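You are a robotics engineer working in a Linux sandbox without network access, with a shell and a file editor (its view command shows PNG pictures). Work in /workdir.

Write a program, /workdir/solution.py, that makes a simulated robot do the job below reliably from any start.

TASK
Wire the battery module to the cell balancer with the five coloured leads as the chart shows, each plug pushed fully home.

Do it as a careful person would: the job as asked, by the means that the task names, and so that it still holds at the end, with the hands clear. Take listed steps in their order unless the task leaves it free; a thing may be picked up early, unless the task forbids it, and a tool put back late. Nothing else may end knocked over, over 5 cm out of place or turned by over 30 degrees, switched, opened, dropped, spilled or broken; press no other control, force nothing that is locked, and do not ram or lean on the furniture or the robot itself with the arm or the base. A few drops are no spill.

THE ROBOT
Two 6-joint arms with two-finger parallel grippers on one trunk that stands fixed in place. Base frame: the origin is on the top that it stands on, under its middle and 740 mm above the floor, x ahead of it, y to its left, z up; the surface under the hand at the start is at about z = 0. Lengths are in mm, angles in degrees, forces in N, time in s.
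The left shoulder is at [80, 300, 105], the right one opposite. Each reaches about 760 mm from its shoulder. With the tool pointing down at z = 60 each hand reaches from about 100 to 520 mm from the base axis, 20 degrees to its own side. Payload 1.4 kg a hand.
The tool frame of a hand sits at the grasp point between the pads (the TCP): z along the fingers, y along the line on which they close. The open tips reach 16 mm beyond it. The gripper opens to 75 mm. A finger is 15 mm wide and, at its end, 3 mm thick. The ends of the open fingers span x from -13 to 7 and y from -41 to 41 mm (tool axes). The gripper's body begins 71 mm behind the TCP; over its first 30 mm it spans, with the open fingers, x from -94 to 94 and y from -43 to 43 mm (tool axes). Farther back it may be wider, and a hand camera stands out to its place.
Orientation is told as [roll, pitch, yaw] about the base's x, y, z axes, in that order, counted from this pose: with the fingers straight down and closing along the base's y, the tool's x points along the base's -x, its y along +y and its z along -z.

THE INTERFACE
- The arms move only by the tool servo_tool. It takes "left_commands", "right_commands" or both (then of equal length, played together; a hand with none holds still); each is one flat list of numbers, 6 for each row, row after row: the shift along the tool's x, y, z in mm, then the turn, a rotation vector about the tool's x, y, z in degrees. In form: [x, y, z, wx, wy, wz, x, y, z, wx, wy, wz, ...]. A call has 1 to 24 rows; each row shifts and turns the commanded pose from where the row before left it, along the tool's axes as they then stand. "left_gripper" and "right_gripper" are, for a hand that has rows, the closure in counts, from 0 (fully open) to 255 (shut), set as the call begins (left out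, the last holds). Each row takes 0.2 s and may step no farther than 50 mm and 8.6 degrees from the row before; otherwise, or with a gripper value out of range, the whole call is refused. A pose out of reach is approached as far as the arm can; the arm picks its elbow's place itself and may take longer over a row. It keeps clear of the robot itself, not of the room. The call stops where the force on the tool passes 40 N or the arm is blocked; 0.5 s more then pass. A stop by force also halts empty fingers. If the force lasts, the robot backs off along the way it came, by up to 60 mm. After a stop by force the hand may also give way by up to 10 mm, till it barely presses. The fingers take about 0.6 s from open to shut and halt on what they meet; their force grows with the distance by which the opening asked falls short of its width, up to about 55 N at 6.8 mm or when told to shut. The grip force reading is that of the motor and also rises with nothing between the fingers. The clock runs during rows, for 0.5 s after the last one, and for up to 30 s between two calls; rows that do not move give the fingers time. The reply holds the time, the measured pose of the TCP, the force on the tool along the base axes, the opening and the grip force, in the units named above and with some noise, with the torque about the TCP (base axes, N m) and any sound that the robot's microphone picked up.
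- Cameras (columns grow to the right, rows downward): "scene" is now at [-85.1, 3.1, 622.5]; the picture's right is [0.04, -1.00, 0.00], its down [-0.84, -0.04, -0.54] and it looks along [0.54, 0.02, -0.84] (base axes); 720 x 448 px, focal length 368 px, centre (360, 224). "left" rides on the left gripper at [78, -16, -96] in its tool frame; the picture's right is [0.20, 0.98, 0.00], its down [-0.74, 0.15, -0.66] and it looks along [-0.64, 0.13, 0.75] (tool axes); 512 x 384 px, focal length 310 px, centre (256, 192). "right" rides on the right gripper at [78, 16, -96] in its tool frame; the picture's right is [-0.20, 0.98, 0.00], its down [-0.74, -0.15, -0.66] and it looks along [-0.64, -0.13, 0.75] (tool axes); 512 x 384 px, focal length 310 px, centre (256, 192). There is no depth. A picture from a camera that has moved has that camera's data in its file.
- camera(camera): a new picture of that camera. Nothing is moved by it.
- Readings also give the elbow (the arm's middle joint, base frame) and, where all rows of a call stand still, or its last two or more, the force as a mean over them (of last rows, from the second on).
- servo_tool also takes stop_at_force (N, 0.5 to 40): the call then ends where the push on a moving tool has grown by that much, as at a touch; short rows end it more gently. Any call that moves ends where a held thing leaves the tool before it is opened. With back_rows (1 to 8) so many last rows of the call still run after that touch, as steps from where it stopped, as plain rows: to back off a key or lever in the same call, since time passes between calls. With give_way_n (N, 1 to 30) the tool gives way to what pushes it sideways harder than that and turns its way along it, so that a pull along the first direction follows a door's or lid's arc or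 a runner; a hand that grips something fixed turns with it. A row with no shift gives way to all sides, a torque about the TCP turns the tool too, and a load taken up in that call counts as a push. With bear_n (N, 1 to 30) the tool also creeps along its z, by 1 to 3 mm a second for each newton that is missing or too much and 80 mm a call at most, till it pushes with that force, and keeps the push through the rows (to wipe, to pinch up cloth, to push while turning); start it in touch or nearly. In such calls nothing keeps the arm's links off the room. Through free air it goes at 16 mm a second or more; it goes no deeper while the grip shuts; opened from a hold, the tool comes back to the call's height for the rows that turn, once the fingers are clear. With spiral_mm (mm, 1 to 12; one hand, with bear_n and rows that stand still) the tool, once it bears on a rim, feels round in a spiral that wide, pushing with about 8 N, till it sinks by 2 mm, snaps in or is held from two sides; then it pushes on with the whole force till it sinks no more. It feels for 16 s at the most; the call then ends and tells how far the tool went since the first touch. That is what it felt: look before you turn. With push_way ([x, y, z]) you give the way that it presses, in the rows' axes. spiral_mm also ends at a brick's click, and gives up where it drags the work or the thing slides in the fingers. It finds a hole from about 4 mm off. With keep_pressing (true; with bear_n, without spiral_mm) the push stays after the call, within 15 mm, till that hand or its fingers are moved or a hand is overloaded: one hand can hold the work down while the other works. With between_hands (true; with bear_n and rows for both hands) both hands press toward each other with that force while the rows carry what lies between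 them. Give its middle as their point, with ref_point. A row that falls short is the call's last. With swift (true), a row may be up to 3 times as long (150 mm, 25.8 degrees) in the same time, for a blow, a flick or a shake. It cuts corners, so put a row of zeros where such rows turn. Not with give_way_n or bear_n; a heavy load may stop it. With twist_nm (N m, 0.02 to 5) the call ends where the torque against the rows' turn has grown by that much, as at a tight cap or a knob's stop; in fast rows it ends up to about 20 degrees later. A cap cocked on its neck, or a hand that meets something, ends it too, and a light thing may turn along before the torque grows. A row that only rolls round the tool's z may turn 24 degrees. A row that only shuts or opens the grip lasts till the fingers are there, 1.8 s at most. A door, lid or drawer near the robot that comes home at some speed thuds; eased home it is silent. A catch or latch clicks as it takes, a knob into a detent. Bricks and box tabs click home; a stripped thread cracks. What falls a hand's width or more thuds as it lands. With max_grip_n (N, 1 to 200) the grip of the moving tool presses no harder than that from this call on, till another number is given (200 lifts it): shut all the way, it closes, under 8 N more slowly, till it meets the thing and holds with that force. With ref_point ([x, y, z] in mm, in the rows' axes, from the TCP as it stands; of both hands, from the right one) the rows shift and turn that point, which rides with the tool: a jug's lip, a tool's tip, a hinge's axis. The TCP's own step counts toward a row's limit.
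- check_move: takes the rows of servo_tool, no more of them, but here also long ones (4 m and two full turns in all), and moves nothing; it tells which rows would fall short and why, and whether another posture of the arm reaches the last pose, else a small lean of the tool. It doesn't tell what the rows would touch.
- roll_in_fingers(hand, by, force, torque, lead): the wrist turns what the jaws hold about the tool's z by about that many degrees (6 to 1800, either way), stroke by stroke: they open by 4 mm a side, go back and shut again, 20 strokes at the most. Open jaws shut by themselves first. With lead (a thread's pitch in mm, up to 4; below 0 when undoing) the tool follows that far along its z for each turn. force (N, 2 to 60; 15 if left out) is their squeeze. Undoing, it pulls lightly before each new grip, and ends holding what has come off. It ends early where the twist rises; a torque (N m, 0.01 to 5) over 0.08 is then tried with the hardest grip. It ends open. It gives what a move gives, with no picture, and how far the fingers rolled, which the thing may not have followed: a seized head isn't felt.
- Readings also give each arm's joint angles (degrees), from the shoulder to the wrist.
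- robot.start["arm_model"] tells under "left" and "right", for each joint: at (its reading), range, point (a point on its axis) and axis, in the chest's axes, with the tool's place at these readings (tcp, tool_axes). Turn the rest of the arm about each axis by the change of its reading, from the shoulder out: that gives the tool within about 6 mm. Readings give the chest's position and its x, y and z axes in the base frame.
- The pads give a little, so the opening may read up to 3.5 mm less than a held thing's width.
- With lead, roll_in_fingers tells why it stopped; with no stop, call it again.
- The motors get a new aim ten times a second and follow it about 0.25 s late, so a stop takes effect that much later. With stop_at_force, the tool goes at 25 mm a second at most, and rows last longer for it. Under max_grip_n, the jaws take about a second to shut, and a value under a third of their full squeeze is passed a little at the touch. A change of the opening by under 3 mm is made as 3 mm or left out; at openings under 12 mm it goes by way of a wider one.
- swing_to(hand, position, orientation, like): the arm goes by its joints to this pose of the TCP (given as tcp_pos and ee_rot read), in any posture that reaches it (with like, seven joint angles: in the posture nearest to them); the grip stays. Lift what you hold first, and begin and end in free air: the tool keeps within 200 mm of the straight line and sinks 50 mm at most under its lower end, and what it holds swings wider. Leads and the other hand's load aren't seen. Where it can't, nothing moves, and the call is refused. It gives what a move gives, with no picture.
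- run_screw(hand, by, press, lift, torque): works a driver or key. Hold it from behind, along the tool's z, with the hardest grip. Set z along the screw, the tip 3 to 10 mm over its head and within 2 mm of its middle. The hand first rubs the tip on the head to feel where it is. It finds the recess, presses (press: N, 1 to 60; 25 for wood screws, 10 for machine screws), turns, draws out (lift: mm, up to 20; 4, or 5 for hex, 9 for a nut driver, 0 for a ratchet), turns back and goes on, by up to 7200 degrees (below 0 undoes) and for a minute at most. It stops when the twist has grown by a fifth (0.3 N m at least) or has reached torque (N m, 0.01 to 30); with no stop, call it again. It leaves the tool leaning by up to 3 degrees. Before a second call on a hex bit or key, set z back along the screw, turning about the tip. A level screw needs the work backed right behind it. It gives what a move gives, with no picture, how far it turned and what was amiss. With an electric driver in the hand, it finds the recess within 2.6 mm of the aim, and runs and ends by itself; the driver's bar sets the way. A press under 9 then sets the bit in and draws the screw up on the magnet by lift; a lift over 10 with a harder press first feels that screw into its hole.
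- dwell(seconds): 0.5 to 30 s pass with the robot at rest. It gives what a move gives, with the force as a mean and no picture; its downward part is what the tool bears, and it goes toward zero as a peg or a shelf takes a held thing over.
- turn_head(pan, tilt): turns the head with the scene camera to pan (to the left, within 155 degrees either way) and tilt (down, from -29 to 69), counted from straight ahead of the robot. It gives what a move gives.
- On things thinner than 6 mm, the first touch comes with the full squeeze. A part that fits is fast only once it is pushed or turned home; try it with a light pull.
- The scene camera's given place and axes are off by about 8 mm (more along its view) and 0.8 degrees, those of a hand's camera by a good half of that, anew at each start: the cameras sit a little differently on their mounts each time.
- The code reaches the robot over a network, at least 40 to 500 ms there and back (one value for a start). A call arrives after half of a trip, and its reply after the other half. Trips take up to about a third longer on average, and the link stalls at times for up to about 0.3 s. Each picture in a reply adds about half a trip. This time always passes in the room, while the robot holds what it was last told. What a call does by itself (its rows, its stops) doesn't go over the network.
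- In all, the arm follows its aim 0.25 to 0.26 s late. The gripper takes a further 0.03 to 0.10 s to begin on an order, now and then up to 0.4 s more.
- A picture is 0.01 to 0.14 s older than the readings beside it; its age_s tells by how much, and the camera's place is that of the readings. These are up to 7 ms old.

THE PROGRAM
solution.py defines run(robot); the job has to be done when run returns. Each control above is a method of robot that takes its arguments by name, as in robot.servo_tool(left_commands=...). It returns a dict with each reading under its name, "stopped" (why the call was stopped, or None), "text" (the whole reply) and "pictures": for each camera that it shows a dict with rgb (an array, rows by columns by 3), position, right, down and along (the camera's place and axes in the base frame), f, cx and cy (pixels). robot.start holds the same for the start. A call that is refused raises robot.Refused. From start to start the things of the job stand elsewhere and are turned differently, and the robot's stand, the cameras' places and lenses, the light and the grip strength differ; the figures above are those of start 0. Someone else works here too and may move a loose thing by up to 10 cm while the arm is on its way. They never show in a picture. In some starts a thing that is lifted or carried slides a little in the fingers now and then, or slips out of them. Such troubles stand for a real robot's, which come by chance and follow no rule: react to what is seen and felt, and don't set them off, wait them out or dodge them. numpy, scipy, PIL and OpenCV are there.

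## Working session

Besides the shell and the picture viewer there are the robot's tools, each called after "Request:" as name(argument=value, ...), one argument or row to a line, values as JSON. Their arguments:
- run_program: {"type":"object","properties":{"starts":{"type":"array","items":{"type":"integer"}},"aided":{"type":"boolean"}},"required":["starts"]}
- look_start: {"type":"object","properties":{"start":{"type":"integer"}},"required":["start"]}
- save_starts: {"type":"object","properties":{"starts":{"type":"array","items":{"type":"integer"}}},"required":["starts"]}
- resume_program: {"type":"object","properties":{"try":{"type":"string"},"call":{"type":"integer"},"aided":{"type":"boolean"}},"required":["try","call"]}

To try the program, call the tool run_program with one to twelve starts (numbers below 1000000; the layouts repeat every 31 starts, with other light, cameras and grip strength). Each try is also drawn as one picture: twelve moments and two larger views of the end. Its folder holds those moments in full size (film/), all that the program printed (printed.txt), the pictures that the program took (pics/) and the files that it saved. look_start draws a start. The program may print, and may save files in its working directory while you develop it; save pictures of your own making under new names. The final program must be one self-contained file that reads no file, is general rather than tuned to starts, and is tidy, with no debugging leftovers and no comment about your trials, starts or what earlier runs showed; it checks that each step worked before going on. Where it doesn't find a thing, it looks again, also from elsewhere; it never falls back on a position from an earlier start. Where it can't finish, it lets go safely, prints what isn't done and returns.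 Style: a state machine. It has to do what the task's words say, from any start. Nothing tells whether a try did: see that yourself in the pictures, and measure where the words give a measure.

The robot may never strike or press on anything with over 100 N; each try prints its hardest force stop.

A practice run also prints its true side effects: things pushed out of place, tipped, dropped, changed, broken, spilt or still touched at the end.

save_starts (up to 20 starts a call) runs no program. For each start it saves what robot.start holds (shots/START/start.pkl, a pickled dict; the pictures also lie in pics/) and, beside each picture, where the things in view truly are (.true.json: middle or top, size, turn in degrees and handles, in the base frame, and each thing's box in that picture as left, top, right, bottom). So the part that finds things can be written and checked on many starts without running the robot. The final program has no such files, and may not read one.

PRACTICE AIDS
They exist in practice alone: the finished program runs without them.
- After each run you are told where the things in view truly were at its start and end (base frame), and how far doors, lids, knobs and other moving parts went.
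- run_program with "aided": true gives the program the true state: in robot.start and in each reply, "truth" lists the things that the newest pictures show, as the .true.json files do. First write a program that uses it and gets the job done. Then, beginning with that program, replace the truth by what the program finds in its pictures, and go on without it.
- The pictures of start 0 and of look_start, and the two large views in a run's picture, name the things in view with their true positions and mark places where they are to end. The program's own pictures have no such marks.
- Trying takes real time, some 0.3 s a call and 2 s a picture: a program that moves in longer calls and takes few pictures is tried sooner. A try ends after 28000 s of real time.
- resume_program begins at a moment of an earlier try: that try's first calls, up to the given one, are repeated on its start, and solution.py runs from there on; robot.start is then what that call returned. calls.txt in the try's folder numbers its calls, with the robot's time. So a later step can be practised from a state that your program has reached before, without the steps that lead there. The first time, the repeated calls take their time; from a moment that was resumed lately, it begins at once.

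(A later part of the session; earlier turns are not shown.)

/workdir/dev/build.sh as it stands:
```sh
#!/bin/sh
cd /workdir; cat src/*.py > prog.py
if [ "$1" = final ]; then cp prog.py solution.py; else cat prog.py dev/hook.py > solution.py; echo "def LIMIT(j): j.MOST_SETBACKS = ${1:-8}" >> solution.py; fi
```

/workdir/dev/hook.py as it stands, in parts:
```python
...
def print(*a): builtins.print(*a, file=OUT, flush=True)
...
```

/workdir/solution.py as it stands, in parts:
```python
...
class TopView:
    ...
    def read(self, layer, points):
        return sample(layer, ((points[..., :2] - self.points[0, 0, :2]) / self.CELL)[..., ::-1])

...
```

```bash
cd /workdir && sed -n 391,780p src/e_job.py
```

```text
    def study_bench(self):
        self.world.start_afresh()
        self.times_lost = 0
        for pan, tilt in ((0, 38), (-15, 34), (15, 42), (0, 28)):
            self.turn_head(pan, tilt)
            view = self.world.scene_view()
            if all([self.world.find_box(view, name) for name in ("balancer", "module")]):
                rows = read_chart(view, self.world.box("balancer"))
                if rows or self.planner:
                    self.planner = self.planner or Planner(self.world, self.arms, rows)
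                    self.turn_head(0, 57)
                    return self.calibrate_hands
        print("The boxes or the chart could not be made out.")
        return None

    def lookouts(self, name, pitch):
        """Poses from which a hand sees a box and the table before it."""
        return [self.world.box(name) @ pose((-back, aside, 100), tool_attitude(pitch)) for back, aside in ((110, 0), (70, 0), (110, 40), (110, -40))]

    def calibrate_hands(self):
        """Let each hand look at each box from close by. The module's face is small and pale in the head's picture, so it is found anew."""
        self.world.belief.loosen("module", (20, 20, 0.03))
        for hand in HANDS:
            for name in ("balancer", "module"):
                for lookout in self.lookouts(name, radians(35)):
                    if self.go_to(hand, lookout) and self.world.anchor(self.world.hand_view(hand), name, 0.7):
                        break
            self.park(hand)
        return self.survey

    # ---- choosing the next plug

    def views_of_table(self):
        """Top views of the table, each with the least merit of a sighting in it: from the head, the hands, the head turned aside."""
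        world = self.world
        view = world.scene_view()
        world.fit_box(view, "balancer")
        if not world.find_box(view, "module"):
            raise Setback("the module isn't in sight")
        self.planner.top = TopView(view, world.boxes(), (60, -560), (700, 560))
        yield self.planner.top, 0.5
        for pan in (35, -35):
            self.turn_head(pan, 57)
            view = world.scene_view()
            self.turn_head(0, 57)
            yield TopView(view, world.boxes(), (0, -700), (750, 700)), 0.6
        for hand, name in zip(HANDS, BOXES):
            if any(self.go_to(hand, lookout) for lookout in self.lookouts(name, STEEP_PITCH)):
                (view, _), middle = self.look(hand), world.box(name)[:2, 3]
                top = TopView(view, world.boxes(), middle - 200, middle + 200)
                self.park(hand)
                yield top, 0.75

    def loose_leads(self):
        """The loose plugs by colour. If the next lead lacks one, it is sought from elsewhere, and last by following the cable."""
        planner = self.planner
        sightings = {colour: [] for colour in COLOURS if planner.open_boxes(colour)}
        for top, least_merit in self.views_of_table():
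            for colour in sightings:
                sightings[colour] += [sighting for sighting in top.plugs(colour) if sighting.merit > least_merit]
            leads = {colour: planner.likeliest(colour, seen) for colour, seen in sightings.items()}
            short = [colour for colour, lead in leads.items() if len(lead) < len(planner.open_boxes(colour))]
            if not short or (planner.order(leads)[0] not in short and all(leads.values())):
                break
        for colour in short:
            leads[colour] += filter(None, [planner.hidden_end(colour, leads[colour])])
        return leads

    def survey(self):
        """Choose the next task. Each lead is finished before the next is begun, so that it comes to lie on top."""
        planner, self.task, self.has_shed, self.at_socket = self.planner, None, False, False
        if self.setbacks >= self.MOST_SETBACKS:
            return self.give_up
        if self.times_lost > 1:
            return self.study_bench
        if not planner.stuck and not any(map(planner.open_boxes, COLOURS)):
            return self.inspect
        leads = self.loose_leads()
        pressings = (planner.pressing(colour, box) for colour, box in planner.stuck if len(planner.failures_in(colour, box)) < 8)
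        tasks = (task for colour in planner.order(leads) for task in planner.tasks(colour, leads[colour]))
        self.task = next(filter(None, itertools.chain(pressings, tasks)), None)
        if not self.task:
            raise Setback("no plug can be taken")
        return {Plugging: self.approach, Pressing: self.regrip, Drawing: self.draw_clear}[type(self.task)]

    def draw_clear(self):
        arm, task = self.arm, self.task
        start, end = task.place @ task.grips[0], task.goal @ task.grips[1]
        arm.travel(arm.near(shifted(start, 45 * Z), arm.solve(start)), DRAW_WIDTH)
        arm.run_up(shifted(start, 20 * Z), -Z, FINGER_TIP)
        for rise in (8, -5):
            arm.creep(FINGER_TIP, shifted(start, rise * Z))
        arm.grip(PINCH_WIDTH)
        rise = 24 if arm.width() > PLUG_RADIUS else 12
        last = arm.solve(end)
        stops = [arm.near(arm.raised(start, rise)), arm.near(arm.raised(end, rise, last), last)]
        try:
            arm.tug(arm.path(stops + [arm.near(shifted(end, 2 * Z), last)]))
        except HeldBack:
            arm.travel(arm.near(shifted(start, 15 * Z)))
            raise
        self.planner.failed_holds.append(task)
        self.setbacks += 1
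        return self.withdraw

    # ---- taking it

    def approach(self):
        arm, world, task = self.arm, self.world, self.task
        arm.travel(task.glance, PICK_WIDTH)
        view, missed = self.look(arm.hand)
        if missed and not self.planner.failures_at(task.colour, task.place):
            raise Lost(f"the {missed[0]} isn't where it was seen")
        top = TopView(view, world.boxes(), task.place[:2, 3] - 110, task.place[:2, 3] + 110)
        near = [sighting.frame for sighting in top.plugs(task.colour)
                if np.all(np.abs(apply(inv(task.place), sighting.frame[:3, 3])) < (32, 20, 1)) and sighting.frame[:3, 0] @ task.place[:3, 0] > 0.8]
        if not world.find_lying_plug(view, task.colour, *((near[0], 0.4) if near else (task.place, 0.65))):
            raise Setback("the plug isn't where it was seen")
        if tilt_of(world.plug()) < radians(-6) and not self.planner.failures_at(task.colour, task.place):
            raise Setback("the plug lies on another lead")
        return self.grasp

    def grasp(self):
        arm, world = self.arm, self.world

        def at_plug(rise):
            plug = world.plug()
            tilt = min(tilt_of(plug), radians(14)) * (tilt_of(plug) > radians(5))
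            return shifted(upright(*plug[:2, 3], heading_of(plug), PLUG_RADIUS) @ tilted(tilt) @ self.task.grip, rise * Z)

        arm.run_up(at_plug(26), -Z, FINGER_TIP)
        view = world.hand_view(arm.hand)
        world.insist(lambda least_hits: world.fit_loose_plug(view, least_hits), "plug", World.NUDGED)
        for rise in (14, 3, -4):
            arm.creep(FINGER_TIP, at_plug(rise))
        self.close_on_plug()
        return self.lift

    def close_on_plug(self):
        along = (inv(self.arm.tool() @ held(self.task.pitch)) @ self.world.plug())[0, 3]
        self.arm.grip(0)
        self.check_hold()
        self.world.expect_plug(self.task.colour, held(self.task.pitch) @ pose(along * X), World.HELD, self.arm.hand)

    def check_hold(self):
        if abs(self.arm.width() - HELD_WIDTH) > 1.2:
            raise Setback("the fingers don't have the barrel")

    def lift(self):
        """Raise the plug; if a lead hangs over it, draw it back first, so that its pin doesn't hook that lead."""
        arm, world = self.arm, self.world
        plug, low = arm.tool() @ world.plug(), shifted(arm.tool(), 6 * Z)
        covered, onward = cover(self.planner.arches(self.task.colour), plug, (PIN, 0)) > 0.2, plug[:3, 0] * (1, 1, 0)
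        backs = [shifted(low, -length * onward) for length in (42, 30, 20) if covered] + [shifted(low, 15 * Z - 12 * onward)]
        back = next((back for back in backs if arm.reaches(back, HELD_WIDTH, 4) is not None), shifted(low, 15 * Z))
        raised = arm.solve(arm.raised(back, CARRY_HEIGHT - (back @ world.plug())[2, 3]), arm.joints())
        arm.follow(arm.path([arm.near(back), self.task.glance if raised is None else raised]))
        return self.carry

    def shed(self):
        """Lift the plug high with its pin pointing up, so that other leads slide off its boot."""
        arm, self.has_shed = self.arm, True
        plug = arm.tool() @ self.world.plug()
        for tilt in radians([35, 25, 12, 0, -15]):
            tool = plug @ pose(rotation=turn(-tilt * Y)) @ inv(self.world.plug())
            q = arm.solve(arm.raised(tool, SHED_HEIGHT - plug[2, 3]), arm.joints())
            if q is not None and all(arm.clearance(step, HELD_WIDTH) > 4 for step in arm.path([q])):
                arm.tug(arm.path([q]))
                break
        return self.carry

    def carry(self):
        self.arm.travel(self.arm.solve(self.tool_at(-STANDOFF - 4, 0, CARRY_HEIGHT - SOCKET_HEIGHT)))
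        self.look_at_socket()
        return self.enter

    # ---- plugging it in

    def tool_at(self, depth, aside=0.0, up=0.0):
        """The tool's pose with the pin's tip this deep in the socket."""
        return self.socket() @ pose((depth - PIN, aside, up)) @ rolled(self.task.lean) @ inv(self.world.plug())

    def pin(self):
        """The pin's tip in the tool frame."""
        return apply(self.world.plug(), PIN * X)

    def tip(self):
        """The pin's tip in the socket's frame."""
        return apply(inv(self.socket()) @ self.arm.tool(), self.pin())

    def push(self, depth, force, aside=0.0, up=0.0):
        return self.arm.push(self.tool_at(depth, aside, up), self.socket()[:3, :3] @ force, self.world.plug()[:3, 3])

    def look_at_socket(self):
        world, box = self.world, self.task.box
        self.check_hold()
        view = world.hand_view(self.arm.hand)
        if not world.insist(lambda least_hits: world.fit_box(view, box, least_hits), box, World.BOX_SHOVED) or world.one_socket_off(view, box):
            raise Lost("the socket isn't where it was seen")
        slip = inv(held(self.task.pitch)) @ world.plug()
        if abs(slip[0, 3]) > 8 or not radians(-8) < tilt_of(slip) < radians(14):
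            raise Setback("the plug has slipped in the fingers")

    def enter(self):
        arm = self.arm
        arm.heard_snap, self.at_socket = False, True
        for aim in ENTRY_TRIALS:
            arm.run_up(self.tool_at(-STANDOFF, *aim), self.socket()[:3, 0], self.pin())
            for depth in (-9, -4):
                self.look_at_socket()
                arm.creep(self.pin(), self.tool_at(depth, *aim))
            arm.creep(self.pin(), self.tool_at(0, *aim), self.tool_at(8, *aim))
            if self.feel_hole(aim):
                return self.push_home
        raise Setback("the pin didn't find the hole")

    def feel_hole(self, aim):
        """Whether the pin is in: it sinks further as the push grows, or it won't come out. If not, it has been drawn back."""
        arm, depths = self.arm, []
        for force in PROBES:
            self.push(8 + force / 2, (force, 0, 0), *aim)
            depths.append(self.tip()[0])
            if arm.leans_on_something() and depths[0] < SURELY_IN:
                raise Setback("the hand touches a box")
            if depths[0] < DEPTH_ON_RIM:
                break
        if arm.heard_snap or depths[0] > SURELY_IN + 2 or (depths[-1] - depths[0] > GIVE and depths[-1] > SURELY_IN):
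            return True
        arm.move(self.tool_at(min(depths[0], 3) - 11, *np.clip(self.tip()[1:], -2.5, 2.5)), free=False)
        if self.tip()[0] > depths[0] - 2:
            return True
        self.world.plug_base = self.world.plug_base @ pose(0.7 * np.clip(DEPTH_ON_RIM - depths[0], -5, 5) * X)
        return False

    def push_home(self):
        """Push harder step by step until the plug snaps in, and then once more."""
        most = np.inf
        for force, aside, up in PUSHES:
            force, snapped = min(force, most), self.arm.heard_snap
            if not self.push(min(PIN + 3, self.tip()[0] + 5), (force, aside, up)):
                if self.tip()[0] < 5:
                    raise Setback("the push was stopped, and the pin has come out")
                break
            if not (self.arm.heard_snap or -5 < (rolled(self.task.lean)[:3, :3].T @ self.tip())[2] < 9):
                raise Setback("the pin has slid off the socket")
            if snapped or self.arm.leans_on_something():
                break
            most = force + MOST_FELT - self.arm.felt()
        return self.let_go

    def let_go(self):
        arm, world, task = self.arm, self.world, self.task
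        world.holder = None
        world.seated[task.box].add(self.planner.rows[task.colour])
        if not arm.heard_snap:
            print(f"The {task.colour} plug hasn't snapped into the {task.box} yet.")
            self.planner.stuck.append((task.colour, task.box))
            self.planner.failed_pushes.append(task)
            self.setbacks += 1
        if task.box == "module":
            world.belief.loosen("module", (1.5, 1, 0.012))
        for _ in range(2):
            arm.relax()
        arm.grip(RELEASE_WIDTH)
        inward, _, up = (self.socket() @ rolled(task.lean))[:3, :3].T
        off = shifted(arm.tool(), 20 * up - 6 * inward)
        arm.move(off, arm.raised(shifted(off, -20 * inward), 45))
        self.park(arm.hand)
        return self.survey

    def regrip(self):
        """Take a new hold of a plug that isn't home."""
        arm, world, task = self.arm, self.world, self.task

        def at_plug(rise, plug):
            return plug @ rolled(task.lean) @ pose(rise * Z) @ inv(held(task.pitch))

        self.at_socket = True
        arm.travel(arm.solve(at_plug(35, self.socket() @ pose(-25 * X))), PICK_WIDTH)
        view, _ = self.look(arm.hand)
        gap = world.plug_gap(view, task.colour, self.socket())
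        if gap is None and any(isinstance(other, Pressing) for other in self.planner.failures_in(task.colour, task.box)):
            self.unseat(task.colour, task.box)
        if gap is None:
            raise Setback("the plug can't be made out in its socket")
        plug = self.socket() @ pose(-gap * X)
        arm.run_up(at_plug(20, plug), -(plug @ rolled(task.lean))[:3, 2], FINGER_TIP)
        for rise in (9, 0):
            arm.creep(FINGER_TIP, at_plug(rise, plug))
        self.close_on_plug()
        self.unseat(task.colour, task.box)
        if gap < SNAP_GAP:
            self.planner.failed_pushes.append(task)
        arm.heard_snap = gap < SNAP_GAP
        self.push(PIN - gap + 4, (22 if arm.heard_snap else 10, 0, 0))
        return self.push_home

    def unseat(self, colour, box):
        self.world.seated[box].discard(self.planner.rows[colour])
        self.planner.stuck = [other for other in self.planner.stuck if other != (colour, box)]

    def gaps_in(self, box):
        """For each colour, how far its plug stands out of a box in the pictures that show it; nothing if no hand can look."""
        world, gaps = self.world, []
        for arm in sorted(self.arms.values(), key=lambda arm: -arm.side * world.box(box)[1, 3]):
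            for aside in (35, -35, 0) if len(gaps) < 2 else ():
                if self.go_to(arm.hand, world.box(box) @ pose((-45, aside, 135), tool_attitude(STEEP_PITCH))):
                    view, _ = self.look(arm.hand)
                    gaps.append([world.plug_gap(view, colour, self.planner.socket(colour, box)) for colour in COLOURS])
            self.park(arm.hand)
        return {colour: [gap for gap in seen if gap is not None] for colour, seen in zip(COLOURS, zip(*gaps))}

    def inspect(self):
        """Look at every plug once more, since work on one lead may have pulled at another."""
        planner = self.planner
        for box in BOXES:
            for colour, gaps in self.gaps_in(box).items():
                pressings = sum(isinstance(task, Pressing) for task in planner.failures_in(colour, box))
                if (np.median(gaps) if gaps else SNAP_GAP) > min(HOME_GAP * (1 + pressings), SNAP_GAP + 0.1):
                    print(f"The {colour} plug doesn't look home in the {box}.")
                    planner.stuck.append((colour, box))
        self.setbacks += bool(planner.stuck)
        return self.survey if planner.stuck else None

    # ---- getting out of trouble

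    def recover(self):
        if not self.task:
            for hand in HANDS:
                self.arms[hand].relax()
                self.park(hand)
            return self.survey if self.planner else self.study_bench
        self.arm.relax()
        holding = self.world.holder and self.arm.width() > 3
        if holding and isinstance(self.trouble, HeldBack) and not (self.has_shed or self.at_socket):
            return self.shed
        (self.planner.failed_pushes if self.at_socket else self.planner.failed_holds).append(self.task)
        if holding:
            depth, *offset = self.tip()
            return self.let_go if depth > 5 and norm(offset) < 5 else self.set_down
        self.world.holder = None
        return self.withdraw

    def set_down(self):
        """Lay the plug on an open place or, if the hand is caught, back where it was."""
        arm, task = self.arm, self.task
        caught = isinstance(self.trouble, HeldBack) and not self.at_socket
        shifts = [] if caught else sorted(self.planner.swings(self.planner.loose(task.colour, task.place)), key=lambda shift: shift.cost)
        place = next((shift.places[0] for shift in shifts[:200] if self.planner.easily_taken(shift.places[0], [arm.hand])), task.place)
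        spot = upright(*place[:2, 3], heading_of(place), PLUG_RADIUS) @ (self.planner.way_to_take(arm, place) or [grip_on_plug(PITCH)])[0]
        with contextlib.suppress(Setback):
            if self.tip()[0] > -10:
                arm.move(shifted(arm.tool(), -15 * self.socket()[:3, 0]), free=False)
            arm.move(arm.raised(arm.tool(), max(CARRY_HEIGHT - arm.tool()[2, 3], 0)), free=False)
            arm.travel(arm.solve(shifted(spot, 50 * Z)))
        below = shifted(arm.tool(), (spot[2, 3] + 1 - arm.tool()[2, 3]) * Z)
        self.world.holder = None
        if arm.reaches(below, PICK_WIDTH, 0) is not None:
            arm.move(below, free=False)
        return self.withdraw

    def withdraw(self):
        arm = self.arm
        arm.grip(PICK_WIDTH)
        if arm.tool()[2, 3] < 90:
            with contextlib.suppress(Setback):
                arm.move(arm.raised(arm.tool(), 95 - arm.tool()[2, 3]))
        self.park(arm.hand)
        return self.survey

    def give_up(self):
        self.world.holder = None
        for hand, arm in self.arms.items():
            with contextlib.suppress(Setback, self.robot.Refused):
                arm.grip(PICK_WIDTH)
                self.park(hand)


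def run(robot):
    Job(robot).run()
```

```bash
cd /workdir && rm -rf tmp/src_028 && cp -r src tmp/src_028 && sh dev/build.sh 16 && python3 -c "import ast;ast.parse(open('solution.py').read());print('ok')" && cat dev/hook.py | head -120 && df -h /workdir | tail -1 && ls runs
```

```text
ok


# ================= dev hook =================
import builtins, pickle, time, traceback, os
np.set_printoptions(suppress=True, linewidth=200, precision=1)
OUT = open(os.environ.get('OUTF', 'out.txt'), 'w')
def print(*a): builtins.print(*a, file=OUT, flush=True)
def packed(r): return dict(r, pictures={c: dict(p, rgb=cv2.imencode('.png', np.asarray(p['rgb']))[1]) for c, p in (r.get('pictures') or {}).items()})
class Rec:
    def __init__(s, robot):
        s.r, s.start, s.Refused, s.log, s.truth = robot, robot.start, robot.Refused, [('start', {}, robot.start)], robot.start.get('truth')
        s.module, s.old = None, []
        if 'RESUME' in globals():
            def dec(r): return dict(r, pictures={c: dict(p, rgb=cv2.imdecode(p['rgb'], 1)) for c, p in r['pictures'].items()})
            s.old = [(n, k, dec(r)) for n, k, r in pickle.load(open(f'/workdir/runs/{RESUME[0]}/log.pkl', 'rb'))[:RESUME[1] + 1]]
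            s.start = s.old[0][2]; s.log = [s.old[0]]; s.truth = s.start.get('truth')
    def __getattr__(s, name):
        def call(**k):
            i = len(s.log); assert i >= len(s.old) or s.old[i][0] == name, f'diverged at {i}'
            r = s.old[i][2] if i < len(s.old) else getattr(s.r, name)(**k); s.log.append((name, k, packed(r))); s.truth = r.get('truth') or s.truth
            for t in s.truth or []:
                if 'module' in t['name']:
                    m = (*t['centre'][:2], t['yaw'])
                    if s.module and m != s.module: print('      !! module moved', s.module, m) if norm(np.subtract(m, s.module)) > 2.5 else None
                    s.module = m
            if r.get('stopped'): print('      !! stop', r['stopped'][:110])
            if 'out of reach' in r['text']: print('      !!', [l for l in r['text'].splitlines() if 'out of reach' in l][0][40:200])
            if r.get('heard'): print('      heard', r['heard'])
            return r
        return call
    def save(s):
        out = [(n, k, r if i else packed(r)) for i, (n, k, r) in enumerate(s.log)]
        pickle.dump(out, open('log.pkl', 'wb')); pickle.dump(REC, open('rec.pkl', 'wb'))
JOB = None; REC = []; STATE = ['']; BAL = []
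def brief(F): return f"({F[0,3]:.0f} {F[1,3]:.0f} {F[2,3]:.0f} h{np.degrees(heading_of(F)):.0f})"
def true_box(name):
    if name == 'module':
        m = JOB.robot.module
        return m and upright(m[0], m[1], radians(m[2] + 90)) @ pose(-67.5 * X)
    if not BAL:
        b = JOB.world.belief['balancer']
        BAL.append(upright(min((419.5, 369.5), key=lambda v: abs(v - b[0])), round((b[1] + 38) / 50) * 50 - 38, 0) if abs(b[2]) < .2 else JOB.world.box('balancer'))
    return BAL[0]
def true_plug(colour, near):
    T = [t for t in (JOB.robot.truth or []) if t['name'] == colour + ' banana plug']
    if not T: return None
    t = min(T, key=lambda t: norm(np.array(t['centre']) - near[:3, 3]))
    return upright(*t['centre'][:2], radians(t['yaw'] + 90), t['centre'][2]) @ pose(rotation=turn(radians(90 - t['tilt']) * Y)) @ pose((9.5, 0, 0))
def note(kind, **more):
    j = JOB; w = j.world
    if not isinstance(j.task, (Plugging, Pressing)): return ''
    F = j.arm.tool() @ w.plug() if w.holder else w.plug()
    S = j.socket(); bel = inv(S) @ F; G = true_plug(j.task.colour, F); B = true_box(j.task.box) if G is not None else None
    tru = None if B is None else inv(B @ socket_in_box(j.planner.rows[j.task.colour])) @ G
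    REC.append(dict(kind=kind, state=STATE[0], call=len(j.robot.log) - 1, hand=j.task.hand, colour=j.task.colour, box=j.task.box, lean=j.task.lean, q=j.arm.joints(), aim=j.arm.aim.copy(),
                    way=j.arm.way.copy(), off=w.belief[j.task.hand + ' joints'].copy(), plug=w.plug(), bel=bel, tru=tru, held=bool(w.holder), **more))
    tip = apply(bel, PIN * X)
    if tru is None: return f"tip {tip}"
    if not w.holder: return f"err {(inv(tru) @ bel)[:3, 3]} {np.degrees(heading_of(inv(tru) @ bel)):.1f}"
    return f"tip {tip} true {apply(tru, PIN * X)} p{np.degrees(-tru[2, 0]):.0f} h{np.degrees(heading_of(tru)):.0f}"
def wrap(cls, name, after):
    f = getattr(cls, name)
    def g(s, *a, **k):
        r = f(s, *a, **k); after(s, r, *a, **k); return r
    g.__name__ = name; setattr(cls, name, g)
def state(name):
    f = getattr(Job, name)
    def g(s):
        print(f"[{len(s.robot.log)-1}] t={s.world.readings['time']} {name}"); STATE[0] = name
        r = f(s)
        if name == 'survey' and s.task:
            t = s.task; print('  == TASK', type(t).__name__[:5], t.colour, f'cover {cover(s.planner.arches(t.colour), t.place):.1f}', brief(t.place), t.hand, *((t.box, 'lean', round(np.degrees(t.lean))) if not isinstance(t, Drawing) else ('DRAW to', brief(t.goal))), 'cost', round(t.cost))
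        if name == 'survey' and isinstance(s.task, Drawing): print('  == EXPECT', *[brief(p) for G, sh in SHIFTS if G is s.task.goal for p in sh.places][:2], np.degrees([turn_of(g[:3, :3] @ tool_attitude(0).T) for g in s.task.grips]).round().tolist()); SHIFTS.clear()
        if name in ('approach', 'grasp', 'carry', 'push_home'): print('    ', note(name), 'w', s.arm.width(), s.world.belief['plug'][:3], np.degrees(s.world.belief['plug'][4:]))
        if name == 'calibrate_hands': true_box('balancer'); print('    ', *[brief(b) for b in s.world.boxes().values()], *[np.degrees(s.world.belief[h + ' joints']) for h in HANDS], *[s.world.belief[h + ' eye'][:3] for h in HANDS])
        return r
    g.__name__ = name; setattr(Job, name, g)
for n in 'clear_view study_bench calibrate_hands survey approach grasp lift shed carry enter push_home let_go recover set_down inspect draw_clear withdraw regrip give_up'.split():
    if hasattr(Job, n): state(n)
SHIFTS = []; _df = Planner.drawings_for
def drawings_for(c, s, w):
    for t in _df(c, s, w): SHIFTS.append((t.goal, s)); yield t
Planner.drawings_for = staticmethod(drawings_for)
FITS = []
_fit = Fit.run
def fit_run(s, least, *a):
    F0 = inv(s.view.camera()) @ s.frame(); r = _fit(s, least, *a); d = inv(F0) @ inv(s.view.camera()) @ s.frame()
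    what = [n for n, sl in s.belief.slots.items() if sl[0] in s.slots and n not in s.view.blocks] or ['fingers']
    print(f"      fit[{len(JOB.robot.log)-1}] {what[0]} n={len(s.outline.points)} hits={s.hits:.2f} {'ok' if r else 'REJ'} d={d[:3,3]} {np.degrees(turn_of(d[:3,:3]))}")
    if os.environ.get('FITS'): FITS.append((len(JOB.robot.log) - 1, what[0], s.view.project(s.outline.points, s.frame()), r, s.view))
    return r
Fit.run = fit_run
MOVES = []
def after_follow(s, r, path, closure=None, free=True):
    e = s.tool()[:3, 3] - s.tool(path[-1])[:3, 3]
    print(f"      move n={len(path)} at {s.tool()[:3,3]} err {e}", note('move', goal=path[-1], free=free) if STATE[0] == 'enter' else '')
wrap(Arm, 'follow', after_follow)
wrap(Job, 'push', lambda s, r, d, f, *a: print(f"      push {f} {note('push', force=f)} F {s.world.readings[s.task.hand+'_contact_force']} bend {np.degrees(s.arm.aim-s.arm.joints())[3:5]}"))
wrap(Job, 'look_at_socket', lambda s, r: print('      looked', note('look')))
wrap(Arm, 'creep', lambda s, r, p, *T: print('      creep err', apply(s.tool(), p) - apply(T[-1], p), note('creep') if STATE[0] == 'enter' else ''))
wrap(World, 'fit_loose_plug', lambda s, r, v, *a: print('      lying', note('lying')))
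wrap(Job, 'feel_hole', lambda s, r, a: print('    feel', a, r, note('feel', result=r)))
wrap(Job, 'gaps_in', lambda s, r, b: print('gaps:', b, ' '.join(f'{c[:3]}{np.array(g)}' for c, g in r.items())))
wrap(Planner, 'order', lambda s, r, l: print('      order', *r))
wrap(Planner, 'hidden_end', lambda s, r, c, *a: print('  == HIDDEN', c, r and brief(r.place)))
wrap(TopView, 'plugs', lambda s, r, c: print('      plugs', c, ' '.join(f"{x.merit:.2f}{brief(x.frame)}" for x in r)))
def run(robot):
    global JOB
    rec = Rec(robot); JOB = Job(rec); t0 = time.process_time()
    if 'LIMIT' in globals(): LIMIT(JOB)
    try: JOB.run()
    except Exception: print(traceback.format_exc())
    finally:
        print('END t', JOB.world.readings['time'], 'cpu', round(time.process_time() - t0), 'setbacks', JOB.setbacks)
        builtins.print('seated', sum(map(len, JOB.world.seated.values())), 'setbacks', JOB.setbacks)
        if not os.environ.get('OUTF'): rec.save()
/dev/vda        252G  5.1G   77G   7% /
020_start12
020_start2
020_start6
020_start9
021_start1
021_start2
021_start21
021_start23
021_start6
021_start8
022_start31
022_start34
022_start35
022_start36
022_start38
022_start41
022_start42
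022_start44
022_start45
022_start46
022_start47
022_start48
023_start62
023_start65
023_start72
023_start80
023_start81
023_start82
023_start84
023_start86
024_start81
024_start82
024_start87
024_start88
024_start89
024_start90
024_start91
024_start92
025_start113
025_start118
025_start120
025_start121
025_start122
025_start123
025_start153
025_start91
026_start130
026_start139
026_start144
026_start148
026_start149
026_start152
026_start184
026_start215
027_start130
027_start139
027_start144
028_start130
028_start158
028_start161
028_start165
028_start174
028_start179
028_start181
028_start185
```

```bash
cd /workdir && cat src/b_sight.py
```

```text
# ---------------------------------------------------------------- sight

GAMMA, BLUR_GAMMA = 2.2, 1.5
CHART_BEHIND = 265
TABLE_COLOUR = np.array([0.555, 1.0, 0.8], np.float32)
LEAD_COLOURS = {"red": (1.44, 0.35, 0.35), "yellow": (1.72, 1.43, 0.3), "white": (1.8, 1.8, 1.8), "blue": (0.39, 0.7, 1.3)}

# Points of an outline, the way along it and out of it, and the colour channel and its outward slope there.
Outline = namedtuple("Outline", "points along outward channel slope")
Sighting = namedtuple("Sighting", "merit frame")


def ramp(values, zero, one):
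    return np.clip((values - zero) / (one - zero), 0, 1)


def tint_of(linear):
    """A colour with the table's colour taken out of it: what is left of red, and of blue as the imaginary part."""
    rest = linear - linear[..., 1:2] * TABLE_COLOUR ** GAMMA
    return rest[..., 0] + 1j * rest[..., 2]


def sample(image, pixels):
    flat = pixels.reshape(-1, 2).astype(np.float32)
    rows = np.resize(flat, (len(flat) // 1024 + 1, 1024, 2))
    values = cv2.remap(image, rows, None, cv2.INTER_LINEAR).reshape(-1, *image.shape[2:])
    return values[:len(flat)].reshape(pixels.shape[:-1] + image.shape[2:])


def outline_part(points, along, outward, channel, slope):
    count = len(points)
    return Outline(np.asarray(points, float), np.broadcast_to(along, (count, 3)), np.broadcast_to(outward, (count, 3)),
                   np.full(count, channel), np.full(count, slope))


def joined(parts):
    return Outline(*map(np.concatenate, zip(*parts)))


def ring(centre, radius, count, channel, slope):
    angles = (np.arange(count) + 0.5) * 2 * np.pi / count
    outward = np.outer(np.cos(angles), Y) + np.outer(np.sin(angles), Z)
    return outline_part(centre + radius * outward, np.cross(X, outward), outward, channel, slope)


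def selected(outline, mask):
    return Outline(*(field[mask] for field in outline))


def face_outline(box, free_rows):
    shade = 1 if box.light_face else -1
    across, up = np.linspace(-0.47, 0.47, 30) * box.width, np.linspace(0.08, 0.92, 10) * box.face_top
    parts = [outline_part(grid(0, across, FOOT), Y, -Z, "green", 1),
             outline_part(grid(0, across[::2], box.face_top), Y, Z, "light", 1)]
    parts += [outline_part(grid(0, side * box.width / 2, up), Z, side * Y, "light", -shade) for side in (-1, 1)]
    parts += [ring(socket_in_box(row)[:3, 3], DISC_RADIUS, 20, "light", shade) for row in ROWS]
    parts += [ring(socket_in_box(row)[:3, 3], HOLE_RADIUS, 8, "light", 1) for row in free_rows]
    return joined(parts)


def finger_outline(width):
    """The silhouette of the wide open fingers as the hand's camera sees it."""
    back = np.arange(1.5, 57, 1.5)
    thickness = np.interp(back, FINGER_STATIONS, FINGER_THICKNESS)
    breadth = np.interp(back, FINGER_STATIONS, FINGER_BREADTH)
    parts = []
    for side in (-1, 1):
        inner = np.c_[0 * back, np.full(len(back), side * width / 2), -back]
        for points, outward in ((inner + np.outer(thickness, side * Y), side * Y), ((inner - np.outer(breadth, X))[back < 45], -X),
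                                (grid(0, side * (width / 2 + np.array([0.7, 1.1, 1.5])), 0), Z)):
            points = on_finger(points)
            parts.append(outline_part(points, np.gradient(points, axis=0), outward, "light", 1))
    return joined(parts)


def plug_outline(colour, eye):
    """The silhouette of a barrel and its boot as seen from a point in the plug's frame."""
    bearing = np.arctan2(eye[2], eye[1])
    spread = np.arccos(min(1, PLUG_RADIUS / norm(eye[1:])))
    parts = []
    for x in (0, -BARREL):
        rim = ring(x * X, PLUG_RADIUS, 36, colour, -1)
        near_side = rim.outward @ eye > PLUG_RADIUS
        end_seen = eye[0] > 0 if x == 0 else eye[0] < -BARREL
        toward_cable = np.abs(rim.outward @ (0, np.cos(bearing), np.sin(bearing))) > 0.88
        way = np.tile(X if x == 0 else -X, (36, 1))
        oblique = norm(eye[1:]) > 0.5 * abs(eye[0])
        parts.append(selected(rim._replace(outward=way if oblique else rim.outward),
                              (near_side != end_seen) & ~(toward_cable & ((x < 0) or oblique))))
    for angle in (bearing - spread, bearing + spread):
        outward = np.array([0, np.cos(angle), np.sin(angle)])
        parts.append(outline_part(grid(np.linspace(2 - BARREL, -2, 10), 0, 0) + PLUG_RADIUS * outward, X, outward, colour, -1))
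    return joined(parts)


class Belief:
    """Named blocks of numbers with one joint Gaussian spread."""

    def __init__(self):
        self.slots, self.mean, self.cov = {}, np.zeros(0), np.zeros((0, 0))

    def __getitem__(self, name):
        return self.mean[self.slots[name]]

    def reset(self, name, sigma, mean=0):
        if name not in self.slots:
            self.slots[name] = len(self.mean) + np.arange(len(sigma))
            self.mean, self.cov = np.pad(self.mean, (0, len(sigma))), np.pad(self.cov, (0, len(sigma)))
        slot = self.slots[name]
        self.mean[slot], self.cov[slot], self.cov[:, slot] = mean, 0, 0
        self.loosen(name, sigma)

    def loosen(self, name, sigma):
        self.cov[self.slots[name], self.slots[name]] += np.square(sigma)


class View:
    """One picture, its colour channels, and where its camera stood according to the belief."""

    def __init__(self, picture, blocks, camera, tool=None):
        self.blocks, self.camera, self.tool = blocks, camera, tool
        self.focal, self.centre = picture["f"], np.array([picture["cx"], picture["cy"]]) - 0.5
        rgb = cv2.GaussianBlur(picture["rgb"].astype(np.float32), (0, 0), 0.7)
        table = rgb[(rgb[..., 1] > 1.3 * rgb[..., 0]) & (rgb[..., 1] > 1.05 * rgb[..., 2]) & (rgb[..., 1] > 70)]
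        gain = TABLE_COLOUR / (np.median(table, 0) if len(table) > 3000 else 135 * TABLE_COLOUR)
        rgb, self.brightest = rgb * gain.astype(np.float32), 250 * gain
        self.blend, self.linear = rgb ** BLUR_GAMMA, rgb ** GAMMA
        r, g, b = np.moveaxis(rgb, -1, 0)
        total = r + g + b + 0.3
        light, green = np.log(total / 3 + 0.08), 4 * (g - 0.7 * r - 0.3 * b) / total
        self.channels = {
            "light": light, "green": green,
            "red": 2 * (r - np.maximum(g, b)) / total,
            "yellow": 2.5 * (np.minimum(r, g) - b) / total,
            "blue": 3 * (b - np.maximum(r, g)) / total,
            "white": np.log(rgb.min(-1) + 0.2),
            "black": -0.5 * light - green,
        }
        self.free = np.zeros(r.shape, np.uint8)
        self.free[3:-3, 3:-3] = 1
        self.free_of_fixtures = self.free

    def likeness(self, name):
        """How much each pixel looks like a surface of that colour, from 0 to 1."""
        channel, zero, one = {"green": ("green", 0.2, 0.4), "white": ("white", -0.1, 0.25),
                              "blue": ("blue", 0, 0.4), "black": ("light", -0.2, -0.5)}[name]
        return ramp(self.channels[channel], zero, one)

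    def project(self, points, frame=np.eye(4)):
        local = apply(inv(self.camera()) @ frame, points)
        return np.where(local[..., 2:] > 1, local[..., :2] / np.maximum(local[..., 2:], 1) * self.focal + self.centre, -99)

    def cover(self, points, frame=np.eye(4), margin=3):
        """Mark the convex hull of some points as hiding what lies behind it."""
        local = apply(inv(self.camera()) @ frame, points)
        pixels = self.project(np.asarray(points)[local[:, 2] > 10], frame)
        if len(pixels) > 2:
            hull = cv2.convexHull(np.round(pixels).astype(np.int32))
            cv2.fillConvexPoly(self.free, hull, 0)
            cv2.polylines(self.free, [hull], True, 0, max(1, 2 * margin))

    def shows(self, points, frame=np.eye(4)):
        return sample(self.free, self.project(points, frame)) > 0

    def trace(self, outline, frame):
        """Where an outline falls in the picture, and its outward normals there."""
        pixels = self.project(outline.points, frame)
        along = self.project(outline.points + 0.3 * outline.along, frame) - pixels
        normals = along[:, ::-1] * (1, -1) / (norm(along, axis=1, keepdims=True) + 1e-9)
        outward = self.project(outline.points + 0.3 * outline.outward, frame) - pixels
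        return pixels, normals * np.sign((outward * normals).sum(1, keepdims=True))

    def edges(self, outline, pixels, normals, reach):
        """The offset of the best edge along each normal, and whether there is one.

        A colour channel picks the edge. Plain contrast then places it, since the channels favour one side of a blurred edge.
        """
        steps = np.arange(-reach - 2.5, reach + 2.51, 0.5)
        probes = pixels[:, None] + normals[:, None] * steps[:, None]
        values, colours = np.zeros(probes.shape[:2]), sample(self.blend, probes)
        for name in set(outline.channel):
            values[outline.channel == name] = sample(self.channels[name], probes[outline.channel == name])
        slopes, steps = (values[:, 2:] - values[:, :-2]) * outline.slope[:, None], steps[1:-1]
        contrast, each = norm(colours[:, 2:] - colours[:, :-2], axis=-1), np.arange(len(pixels))
        chosen = np.argmax((slopes * np.exp(-0.5 * (steps / reach) ** 2))[:, 4:-4], 1) + 4
        peak = np.argmax(contrast * (np.abs(np.arange(len(steps)) - chosen[:, None]) <= 3) * (slopes > 0), 1).clip(1, len(steps) - 2)
        a, b, c = (contrast[each, peak + k] for k in (-1, 0, 1))
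        fine = np.clip(0.25 * (a - c) / np.minimum(a - 2 * b + c, -1e-6), -0.25, 0.25)
        return steps[peak] + fine, (b >= a) & (b >= c) & (slopes[each, chosen] > 0.03)

    def share_on_edges(self, outline, frame):
        if len(outline.points) < 30:
            return 0
        misses, found = self.edges(outline, *self.trace(outline, frame), 1.5)
        return np.mean(found & (np.abs(misses) < 0.8))

    def edge_directions(self, names):
        fields = []
        for name in names:
            smooth = cv2.GaussianBlur(self.channels[name], (0, 0), 1.3)
            slope = np.dstack([cv2.Sobel(smooth, -1, 1, 0), cv2.Sobel(smooth, -1, 0, 1)]) / 8
            fields.append(slope / np.sqrt((slope ** 2).sum(-1, keepdims=True) + 0.02 ** 2))
        return np.array(fields)


class Fit:
    """Corrects the belief so that an outline, carried by a believed frame, lies on the edges of a picture."""

    def __init__(self, belief, view, outline, frame, blocks):
        self.belief, self.view, self.outline, self.frame = belief, view, outline, frame
        self.slots = np.concatenate([belief.slots[name] for name in view.blocks + blocks])
        self.prior, self.cov = belief.mean.copy(), belief.cov[np.ix_(self.slots, self.slots)]
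        self.hits, self.gain = 0.0, None

    def linearised(self):
        pixels, normals = self.view.trace(self.outline, self.frame())
        columns = []
        for slot in self.slots:
            self.belief.mean[slot] += 1e-4
            columns.append((self.view.project(self.outline.points, self.frame()) - pixels) / 1e-4)
            self.belief.mean[slot] -= 1e-4
        return pixels, normals, np.stack(columns, -1)

    def step(self, jacobian, misses, weights):
        moved = (self.belief.mean - self.prior)[self.slots]
        weighted = jacobian.T * weights
        self.gain = inv(np.eye(len(self.slots)) + weighted @ jacobian @ self.cov)
        self.information = self.gain @ weighted @ jacobian
        pull = self.gain @ weighted @ (misses + jacobian @ moved)
        self.belief.mean = self.prior + self.belief.cov[:, self.slots] @ pull

    def search(self, offset):
        """Try shifts of the outline, set off in its frame and in several shapes that the belief allows, and adopt the best."""
        pixels, normals, jacobian = self.linearised()
        values, vectors = np.linalg.eigh(self.cov)
        root = vectors * np.sqrt(np.maximum(values, 0))
        shift = jacobian.mean(0) @ root
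        spread = norm(shift, axis=1)
        if spread.max() < 1.5:
            return
        modes, sizes, _ = np.linalg.svd(((jacobian - jacobian.mean(0)) @ root).reshape(-1, len(root)), full_matrices=False)
        levels = [np.linspace(-2, 2, min(7, 2 * int(size / len(pixels) ** 0.5 / 1.2) + 1) + 2)[1:-1] * 1.3 * size for size in sizes[:3]]
        du, dv = (np.arange(-int(s * 1.5 + 1), int(s * 1.5 + 2)) * 2 for s in np.minimum(spread, 22))
        penalty = 0.012 * ((du / spread[0]) ** 2 + (dv[:, None] / spread[1]) ** 2)
        names, channel = np.unique(self.outline.channel, return_inverse=True)
        fields = self.view.edge_directions(names)
        best, found, start = -np.inf, pixels, self.view.project(self.outline.points + offset, self.frame())
        for amounts in itertools.product(*levels):
            shape = start + (modes[:, :3] @ amounts).reshape(-1, 2)
            u, v = np.round(shape).astype(int).T
            met = fields[channel[:, None, None], np.clip(v[:, None, None] + dv[:, None], 0, fields.shape[1] - 1),
                         np.clip(u[:, None, None] + du, 0, fields.shape[2] - 1)]
            score = np.einsum("nvuk,nk->vu", met, normals * self.outline.slope[:, None]) / len(shape) - penalty
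            if score.max() > best:
                row, column = np.unravel_index(score.argmax(), score.shape)
                best, found = score.max(), shape + (du[column], dv[row])
        for _ in range(2):
            self.step(jacobian.reshape(-1, len(root)), (found - pixels).ravel(), np.full(pixels.size, 5 / len(pixels)))
            pixels, normals, jacobian = self.linearised()

    def run(self, least_hits, offset=0):
        """Fit, and tell which share of the outline has met an edge. If it is too small, the fit is undone and counts as 0."""
        if len(self.outline.points) < 10:
            return 0
        self.search(offset)
        for reach in (4, 3, 2, 1.5, 1.5):
            pixels, normals, jacobian = self.linearised()
            misses, found = self.view.edges(self.outline, pixels, normals, reach)
            weights = found / (1 + (3 * misses / reach) ** 2) * min(4, 150 / len(pixels))
            self.step(np.einsum("nk,nkj->nj", normals, jacobian), misses, weights)
        self.hits = np.mean(found & (np.abs(misses) < 0.8))
        if self.hits < least_hits:
            self.belief.mean = self.prior
            return 0
        across = self.belief.cov[:, self.slots]
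        cov = self.belief.cov - across @ self.information @ across.T
        self.belief.cov = (cov + cov.T) / 2
        return self.hits


def search_box(view, box):
    """Roughly where a box stands, from the colours of its face, its top and the table before it."""
    across = np.linspace(-0.45, 0.45, 8) * box.width
    parts = [(grid(0, across, np.array([0.12, 0.85]) * box.face_top), "white" if box.light_face else "black", 1),
             (grid((15, 110), across, box.top), "blue" if box.light_face else "white", 1),
             (grid(0, (-0.58 * box.width, 0.58 * box.width), np.linspace(10, 90, 4)), "white" if box.light_face else "black", -0.4),
             (grid((15, 60, 110), (-0.58 * box.width, 0.58 * box.width), box.top), "blue" if box.light_face else "white", -0.4),
             (grid(-10, across, 0), "green", 1)]
    maps = {name: cv2.blur(view.likeness(name), (3, 3)) for _, name, _ in parts}
    places = grid(np.arange(240, 660, 8), np.arange(-400, 400, 8), 0)
    best = (-np.inf, None)
    for heading in radians(np.arange(-66, 67, 6)):
        score = sum(weight * sample(maps[name], view.project(places[:, None] + points @ turn(heading * Z).T)).mean(1)
                    for points, name, weight in parts)
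        if score.max() > best[0]:
            best = (score.max(), (*places[score.argmax(), :2], heading))
    return best[1] if best[0] > 1.5 else None


class TopView:
    """A part of the table as one picture shows it, drawn from straight above."""
    CELL = 2

    def __init__(self, view, boxes, low, high):
        self.eye, self.brightest = view.camera()[:3, 3], view.brightest
        axes = [np.arange(a, b, self.CELL) for a, b in zip(low, high)]
        self.points = grid(*axes, PLUG_RADIUS).reshape(len(axes[0]), -1, 3)
        pixels = view.project(self.points)
        self.seen, self.shaded = view.shows(self.points), np.zeros(self.points.shape[:2], bool)
        for name, frame in boxes.items():
            self.seen &= ~hidden_by_box(BOXES[name], frame, self.eye, self.points, 2)
            self.shaded |= box_gap(BOXES[name], frame, self.points) < 14
        self.table = sample(view.likeness("green"), pixels) * self.seen
        self.layers = {colour: self.covered_by(colour, sample(view.linear, pixels)) for colour in COLOURS}
        self.bare_but_for = {colour: np.maximum(self.table, cv2.dilate(ramp(layer, 0.1, 0.3), np.ones((3, 3))))
                             for colour, layer in self.layers.items()}

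    def covered_by(self, colour, linear):
        """The share of each cell that a lead of that colour covers."""
        tint, green = tint_of(linear), linear[..., 1]
        if colour == "black":
            around = cv2.medianBlur(np.clip(np.where(self.seen, green, 1) * 128, 1, 255).astype(np.uint8), 19) / 128
            return (ramp(green / around, 0.9, 0.3) * ramp(np.abs(tint), 0.5, 0.25) * self.seen).astype(np.float32)
        true, overexposed = tint_of(np.minimum(LEAD_COLOURS[colour], [[np.inf] * 3, self.brightest]) ** GAMMA)
        hue, tolerance = np.angle(tint), 0.6 if colour == "blue" else 0.22
        off = np.abs(hue - np.clip(hue, *np.sort(np.angle([true, overexposed]))))
        return (ramp(np.abs(tint), 0.15, abs(overexposed)) * ramp(off, 1.3 * tolerance, 0.7 * tolerance) * self.seen).astype(np.float32)

    def read(self, layer, points):
        return sample(layer, ((points[..., :2] - self.points[0, 0, :2]) / self.CELL)[..., ::-1])

    def clutter(self, points, moved=None):
        return 1 - self.read(self.bare_but_for.get(moved, self.table), points).mean()

    def plugs(self, colour):
        """The plugs of one colour, best first: each a short thick bar with a cable at one end."""
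        layer = self.layers[colour]
        offsets = grid(*[np.arange(-12, 13) * self.CELL] * 2).reshape(25, 25, 2)
        headings, scores = radians(np.arange(0, 180, 7.5)), []
        for heading in headings:
            along, aside = np.moveaxis(np.abs(offsets @ turn(heading * Z)[:2, :2]), -1, 0)
            barrel = ramp(along, 15, 13) * ramp(aside, 6, 4)
            border = ramp(along, 23, 21) * ramp(aside, 15, 13) * np.where(along < 17, ramp(aside, 8, 10), ramp(aside, 4, 6))
            scores.append(cv2.filter2D(layer, -1, barrel / barrel.sum() - 1.3 * border / border.sum()))
        best, which = np.max(scores, 0), np.argmax(scores, 0)
        best *= (cv2.blur(self.table, (17, 17)) > 0.3) & ~(self.shaded & (colour == "black"))
        found = []
        while best.max() > 0.55 and len(found) < 4:
            cell = np.unravel_index(best.argmax(), best.shape)
            middle, heading = self.points[cell], headings[which[cell]]
            (ahead, _), (behind, way) = sorted((self.cable_behind(layer, middle, h), h) for h in (heading, heading - np.pi))
            merit = best[cell] + 0.5 * min(behind - ahead, 0.4) - 0.2
            if behind > 0.15 and merit > 0.5:
                found.append(Sighting(merit, upright(*middle[:2], way, PLUG_RADIUS) @ pose(BARREL / 2 * X)))
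            along, aside = np.moveaxis(np.abs((self.points - middle) @ turn(heading * Z))[..., :2], -1, 0)
            best[(along < 30) & (aside < 10)] = 0
        return sorted(found, key=lambda sighting: -sighting.merit)

    def follow_cable(self, colour, start):
        """Frames on a cable from a point near it to its far end, each with the length so far. They point back along it."""
        cells = self.points[(self.layers[colour] > 0.25) & ~(self.shaded & (colour == "black")) & (norm(self.points - start, axis=-1) < 350)]
        cells = np.vstack([start, cells[::1 + len(cells) // 1500]])
        gaps, longest, chain = cdist(cells, cells), 0, []
        for hop in (20, 45):
            hops = np.where(gaps < hop, gaps + 1, 0)
            hops[0] = np.where(gaps[0] < 2 * hop, 2 * gaps[0] + 1, 0)
            lengths, before = dijkstra(hops, indices=0, return_predecessors=True)
            lengths[np.isinf(lengths)] = 0
            if longest < min(lengths.max(), 0.7 * CABLE):
                longest, chain = lengths.max(), [lengths.argmax()]
                while chain[0]:
                    chain.insert(0, before[chain[0]])
        if len(chain) < 3:
            return []
        points = np.array([cells[gaps[k] < 6].mean(0) for k in chain])
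        ways, lengths = -np.gradient(points, axis=0), np.cumsum(norm(np.diff(points, axis=0), axis=1))
        return [(length, upright(*point[:2], bearing_of(way), PLUG_RADIUS)) for length, point, way in zip(lengths, points[1:], ways[1:])]

    def shown_at(self, point):
        """Where a point above the table appears in this view."""
        return self.eye + (point - self.eye) * (self.eye[2] - PLUG_RADIUS) / (self.eye[2] - point[2])

    def cable_behind(self, layer, middle, heading):
        radii, angles = np.arange(18, 56, 3), heading + np.pi + np.linspace(-0.4, 0.4, 15)
        fan = middle[:2] + radii[:, None, None] * np.c_[np.cos(angles), np.sin(angles)]
        hidden = 1 - self.read(self.seen.astype(np.float32), fan)
        return np.maximum(self.read(layer, fan), 0.25 * hidden).max(1).mean()


def read_chart(view, balancer):
    """The row of each colour on the chart behind the boxes, from the top; None if its bars can't be made out."""
    plane = grid(CHART_BEHIND, np.arange(-300, 500, 2), np.arange(400, 40, -1)).reshape(400, 360, 3)
    channels = {colour: view.channels[colour] for colour in ("yellow", "blue", "red")}
    channels["black"] = -0.5 * view.channels["light"] - 2 * np.maximum(np.max(list(channels.values()), 0), 0)

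    def bars(channel, pixels):
        strength = sample(channel, pixels)
        above_ground = strength[:, 12:-12] - np.maximum(strength[:, :-24], strength[:, 24:])
        return cv2.erode(cv2.blur(above_ground, (3, 5)), np.ones((45, 1)))

    slanted = [view.project(plane + slope * (plane[..., 1:2] - 100) * Z, balancer) for slope in np.linspace(-0.2, 0.2, 9)]
    pixels = max(slanted, key=lambda pixels: sum(bars(channels[colour], pixels).max() for colour in ("yellow", "blue", "red")))
    column = bars(channels["yellow"], pixels).max(1).argmax()
    near = slice(max(column - 25, 0), column + 25)
    profiles = {colour: bars(channel, pixels)[near].max(0) for colour, channel in channels.items()}
    top = min(profile.argmax() for profile in profiles.values())
    pitch = np.diff(sorted(profile.argmax() for profile in profiles.values())).min()
    places = {colour: (profile.argmax() - top) / max(pitch, 1) for colour, profile in profiles.items()}
    faint = min(map(max, profiles.values())) < 0.15 or profiles["black"].max() < 0.3
    uneven = pitch < 20 or any(abs(place - round(place)) > 0.4 or place > 4.5 for place in places.values())
    if faint or uneven or pixels[column, 0, 1] < 0:
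        return None
    rows = {colour: round(place) for colour, place in places.items()}
    borders = np.median(np.abs(np.diff(sample(view.channels["light"], pixels)[near], axis=1)), 0)[12:]
    free = [row for row in range(max(rows.values()) - 4, 5) if row not in rows.values()]
    rows["white"] = max(free, key=lambda row: borders[np.abs(np.arange(len(borders)) - top - row * pitch) < 8].sum())
    return {colour: row - min(rows.values()) for colour, row in rows.items()}
```

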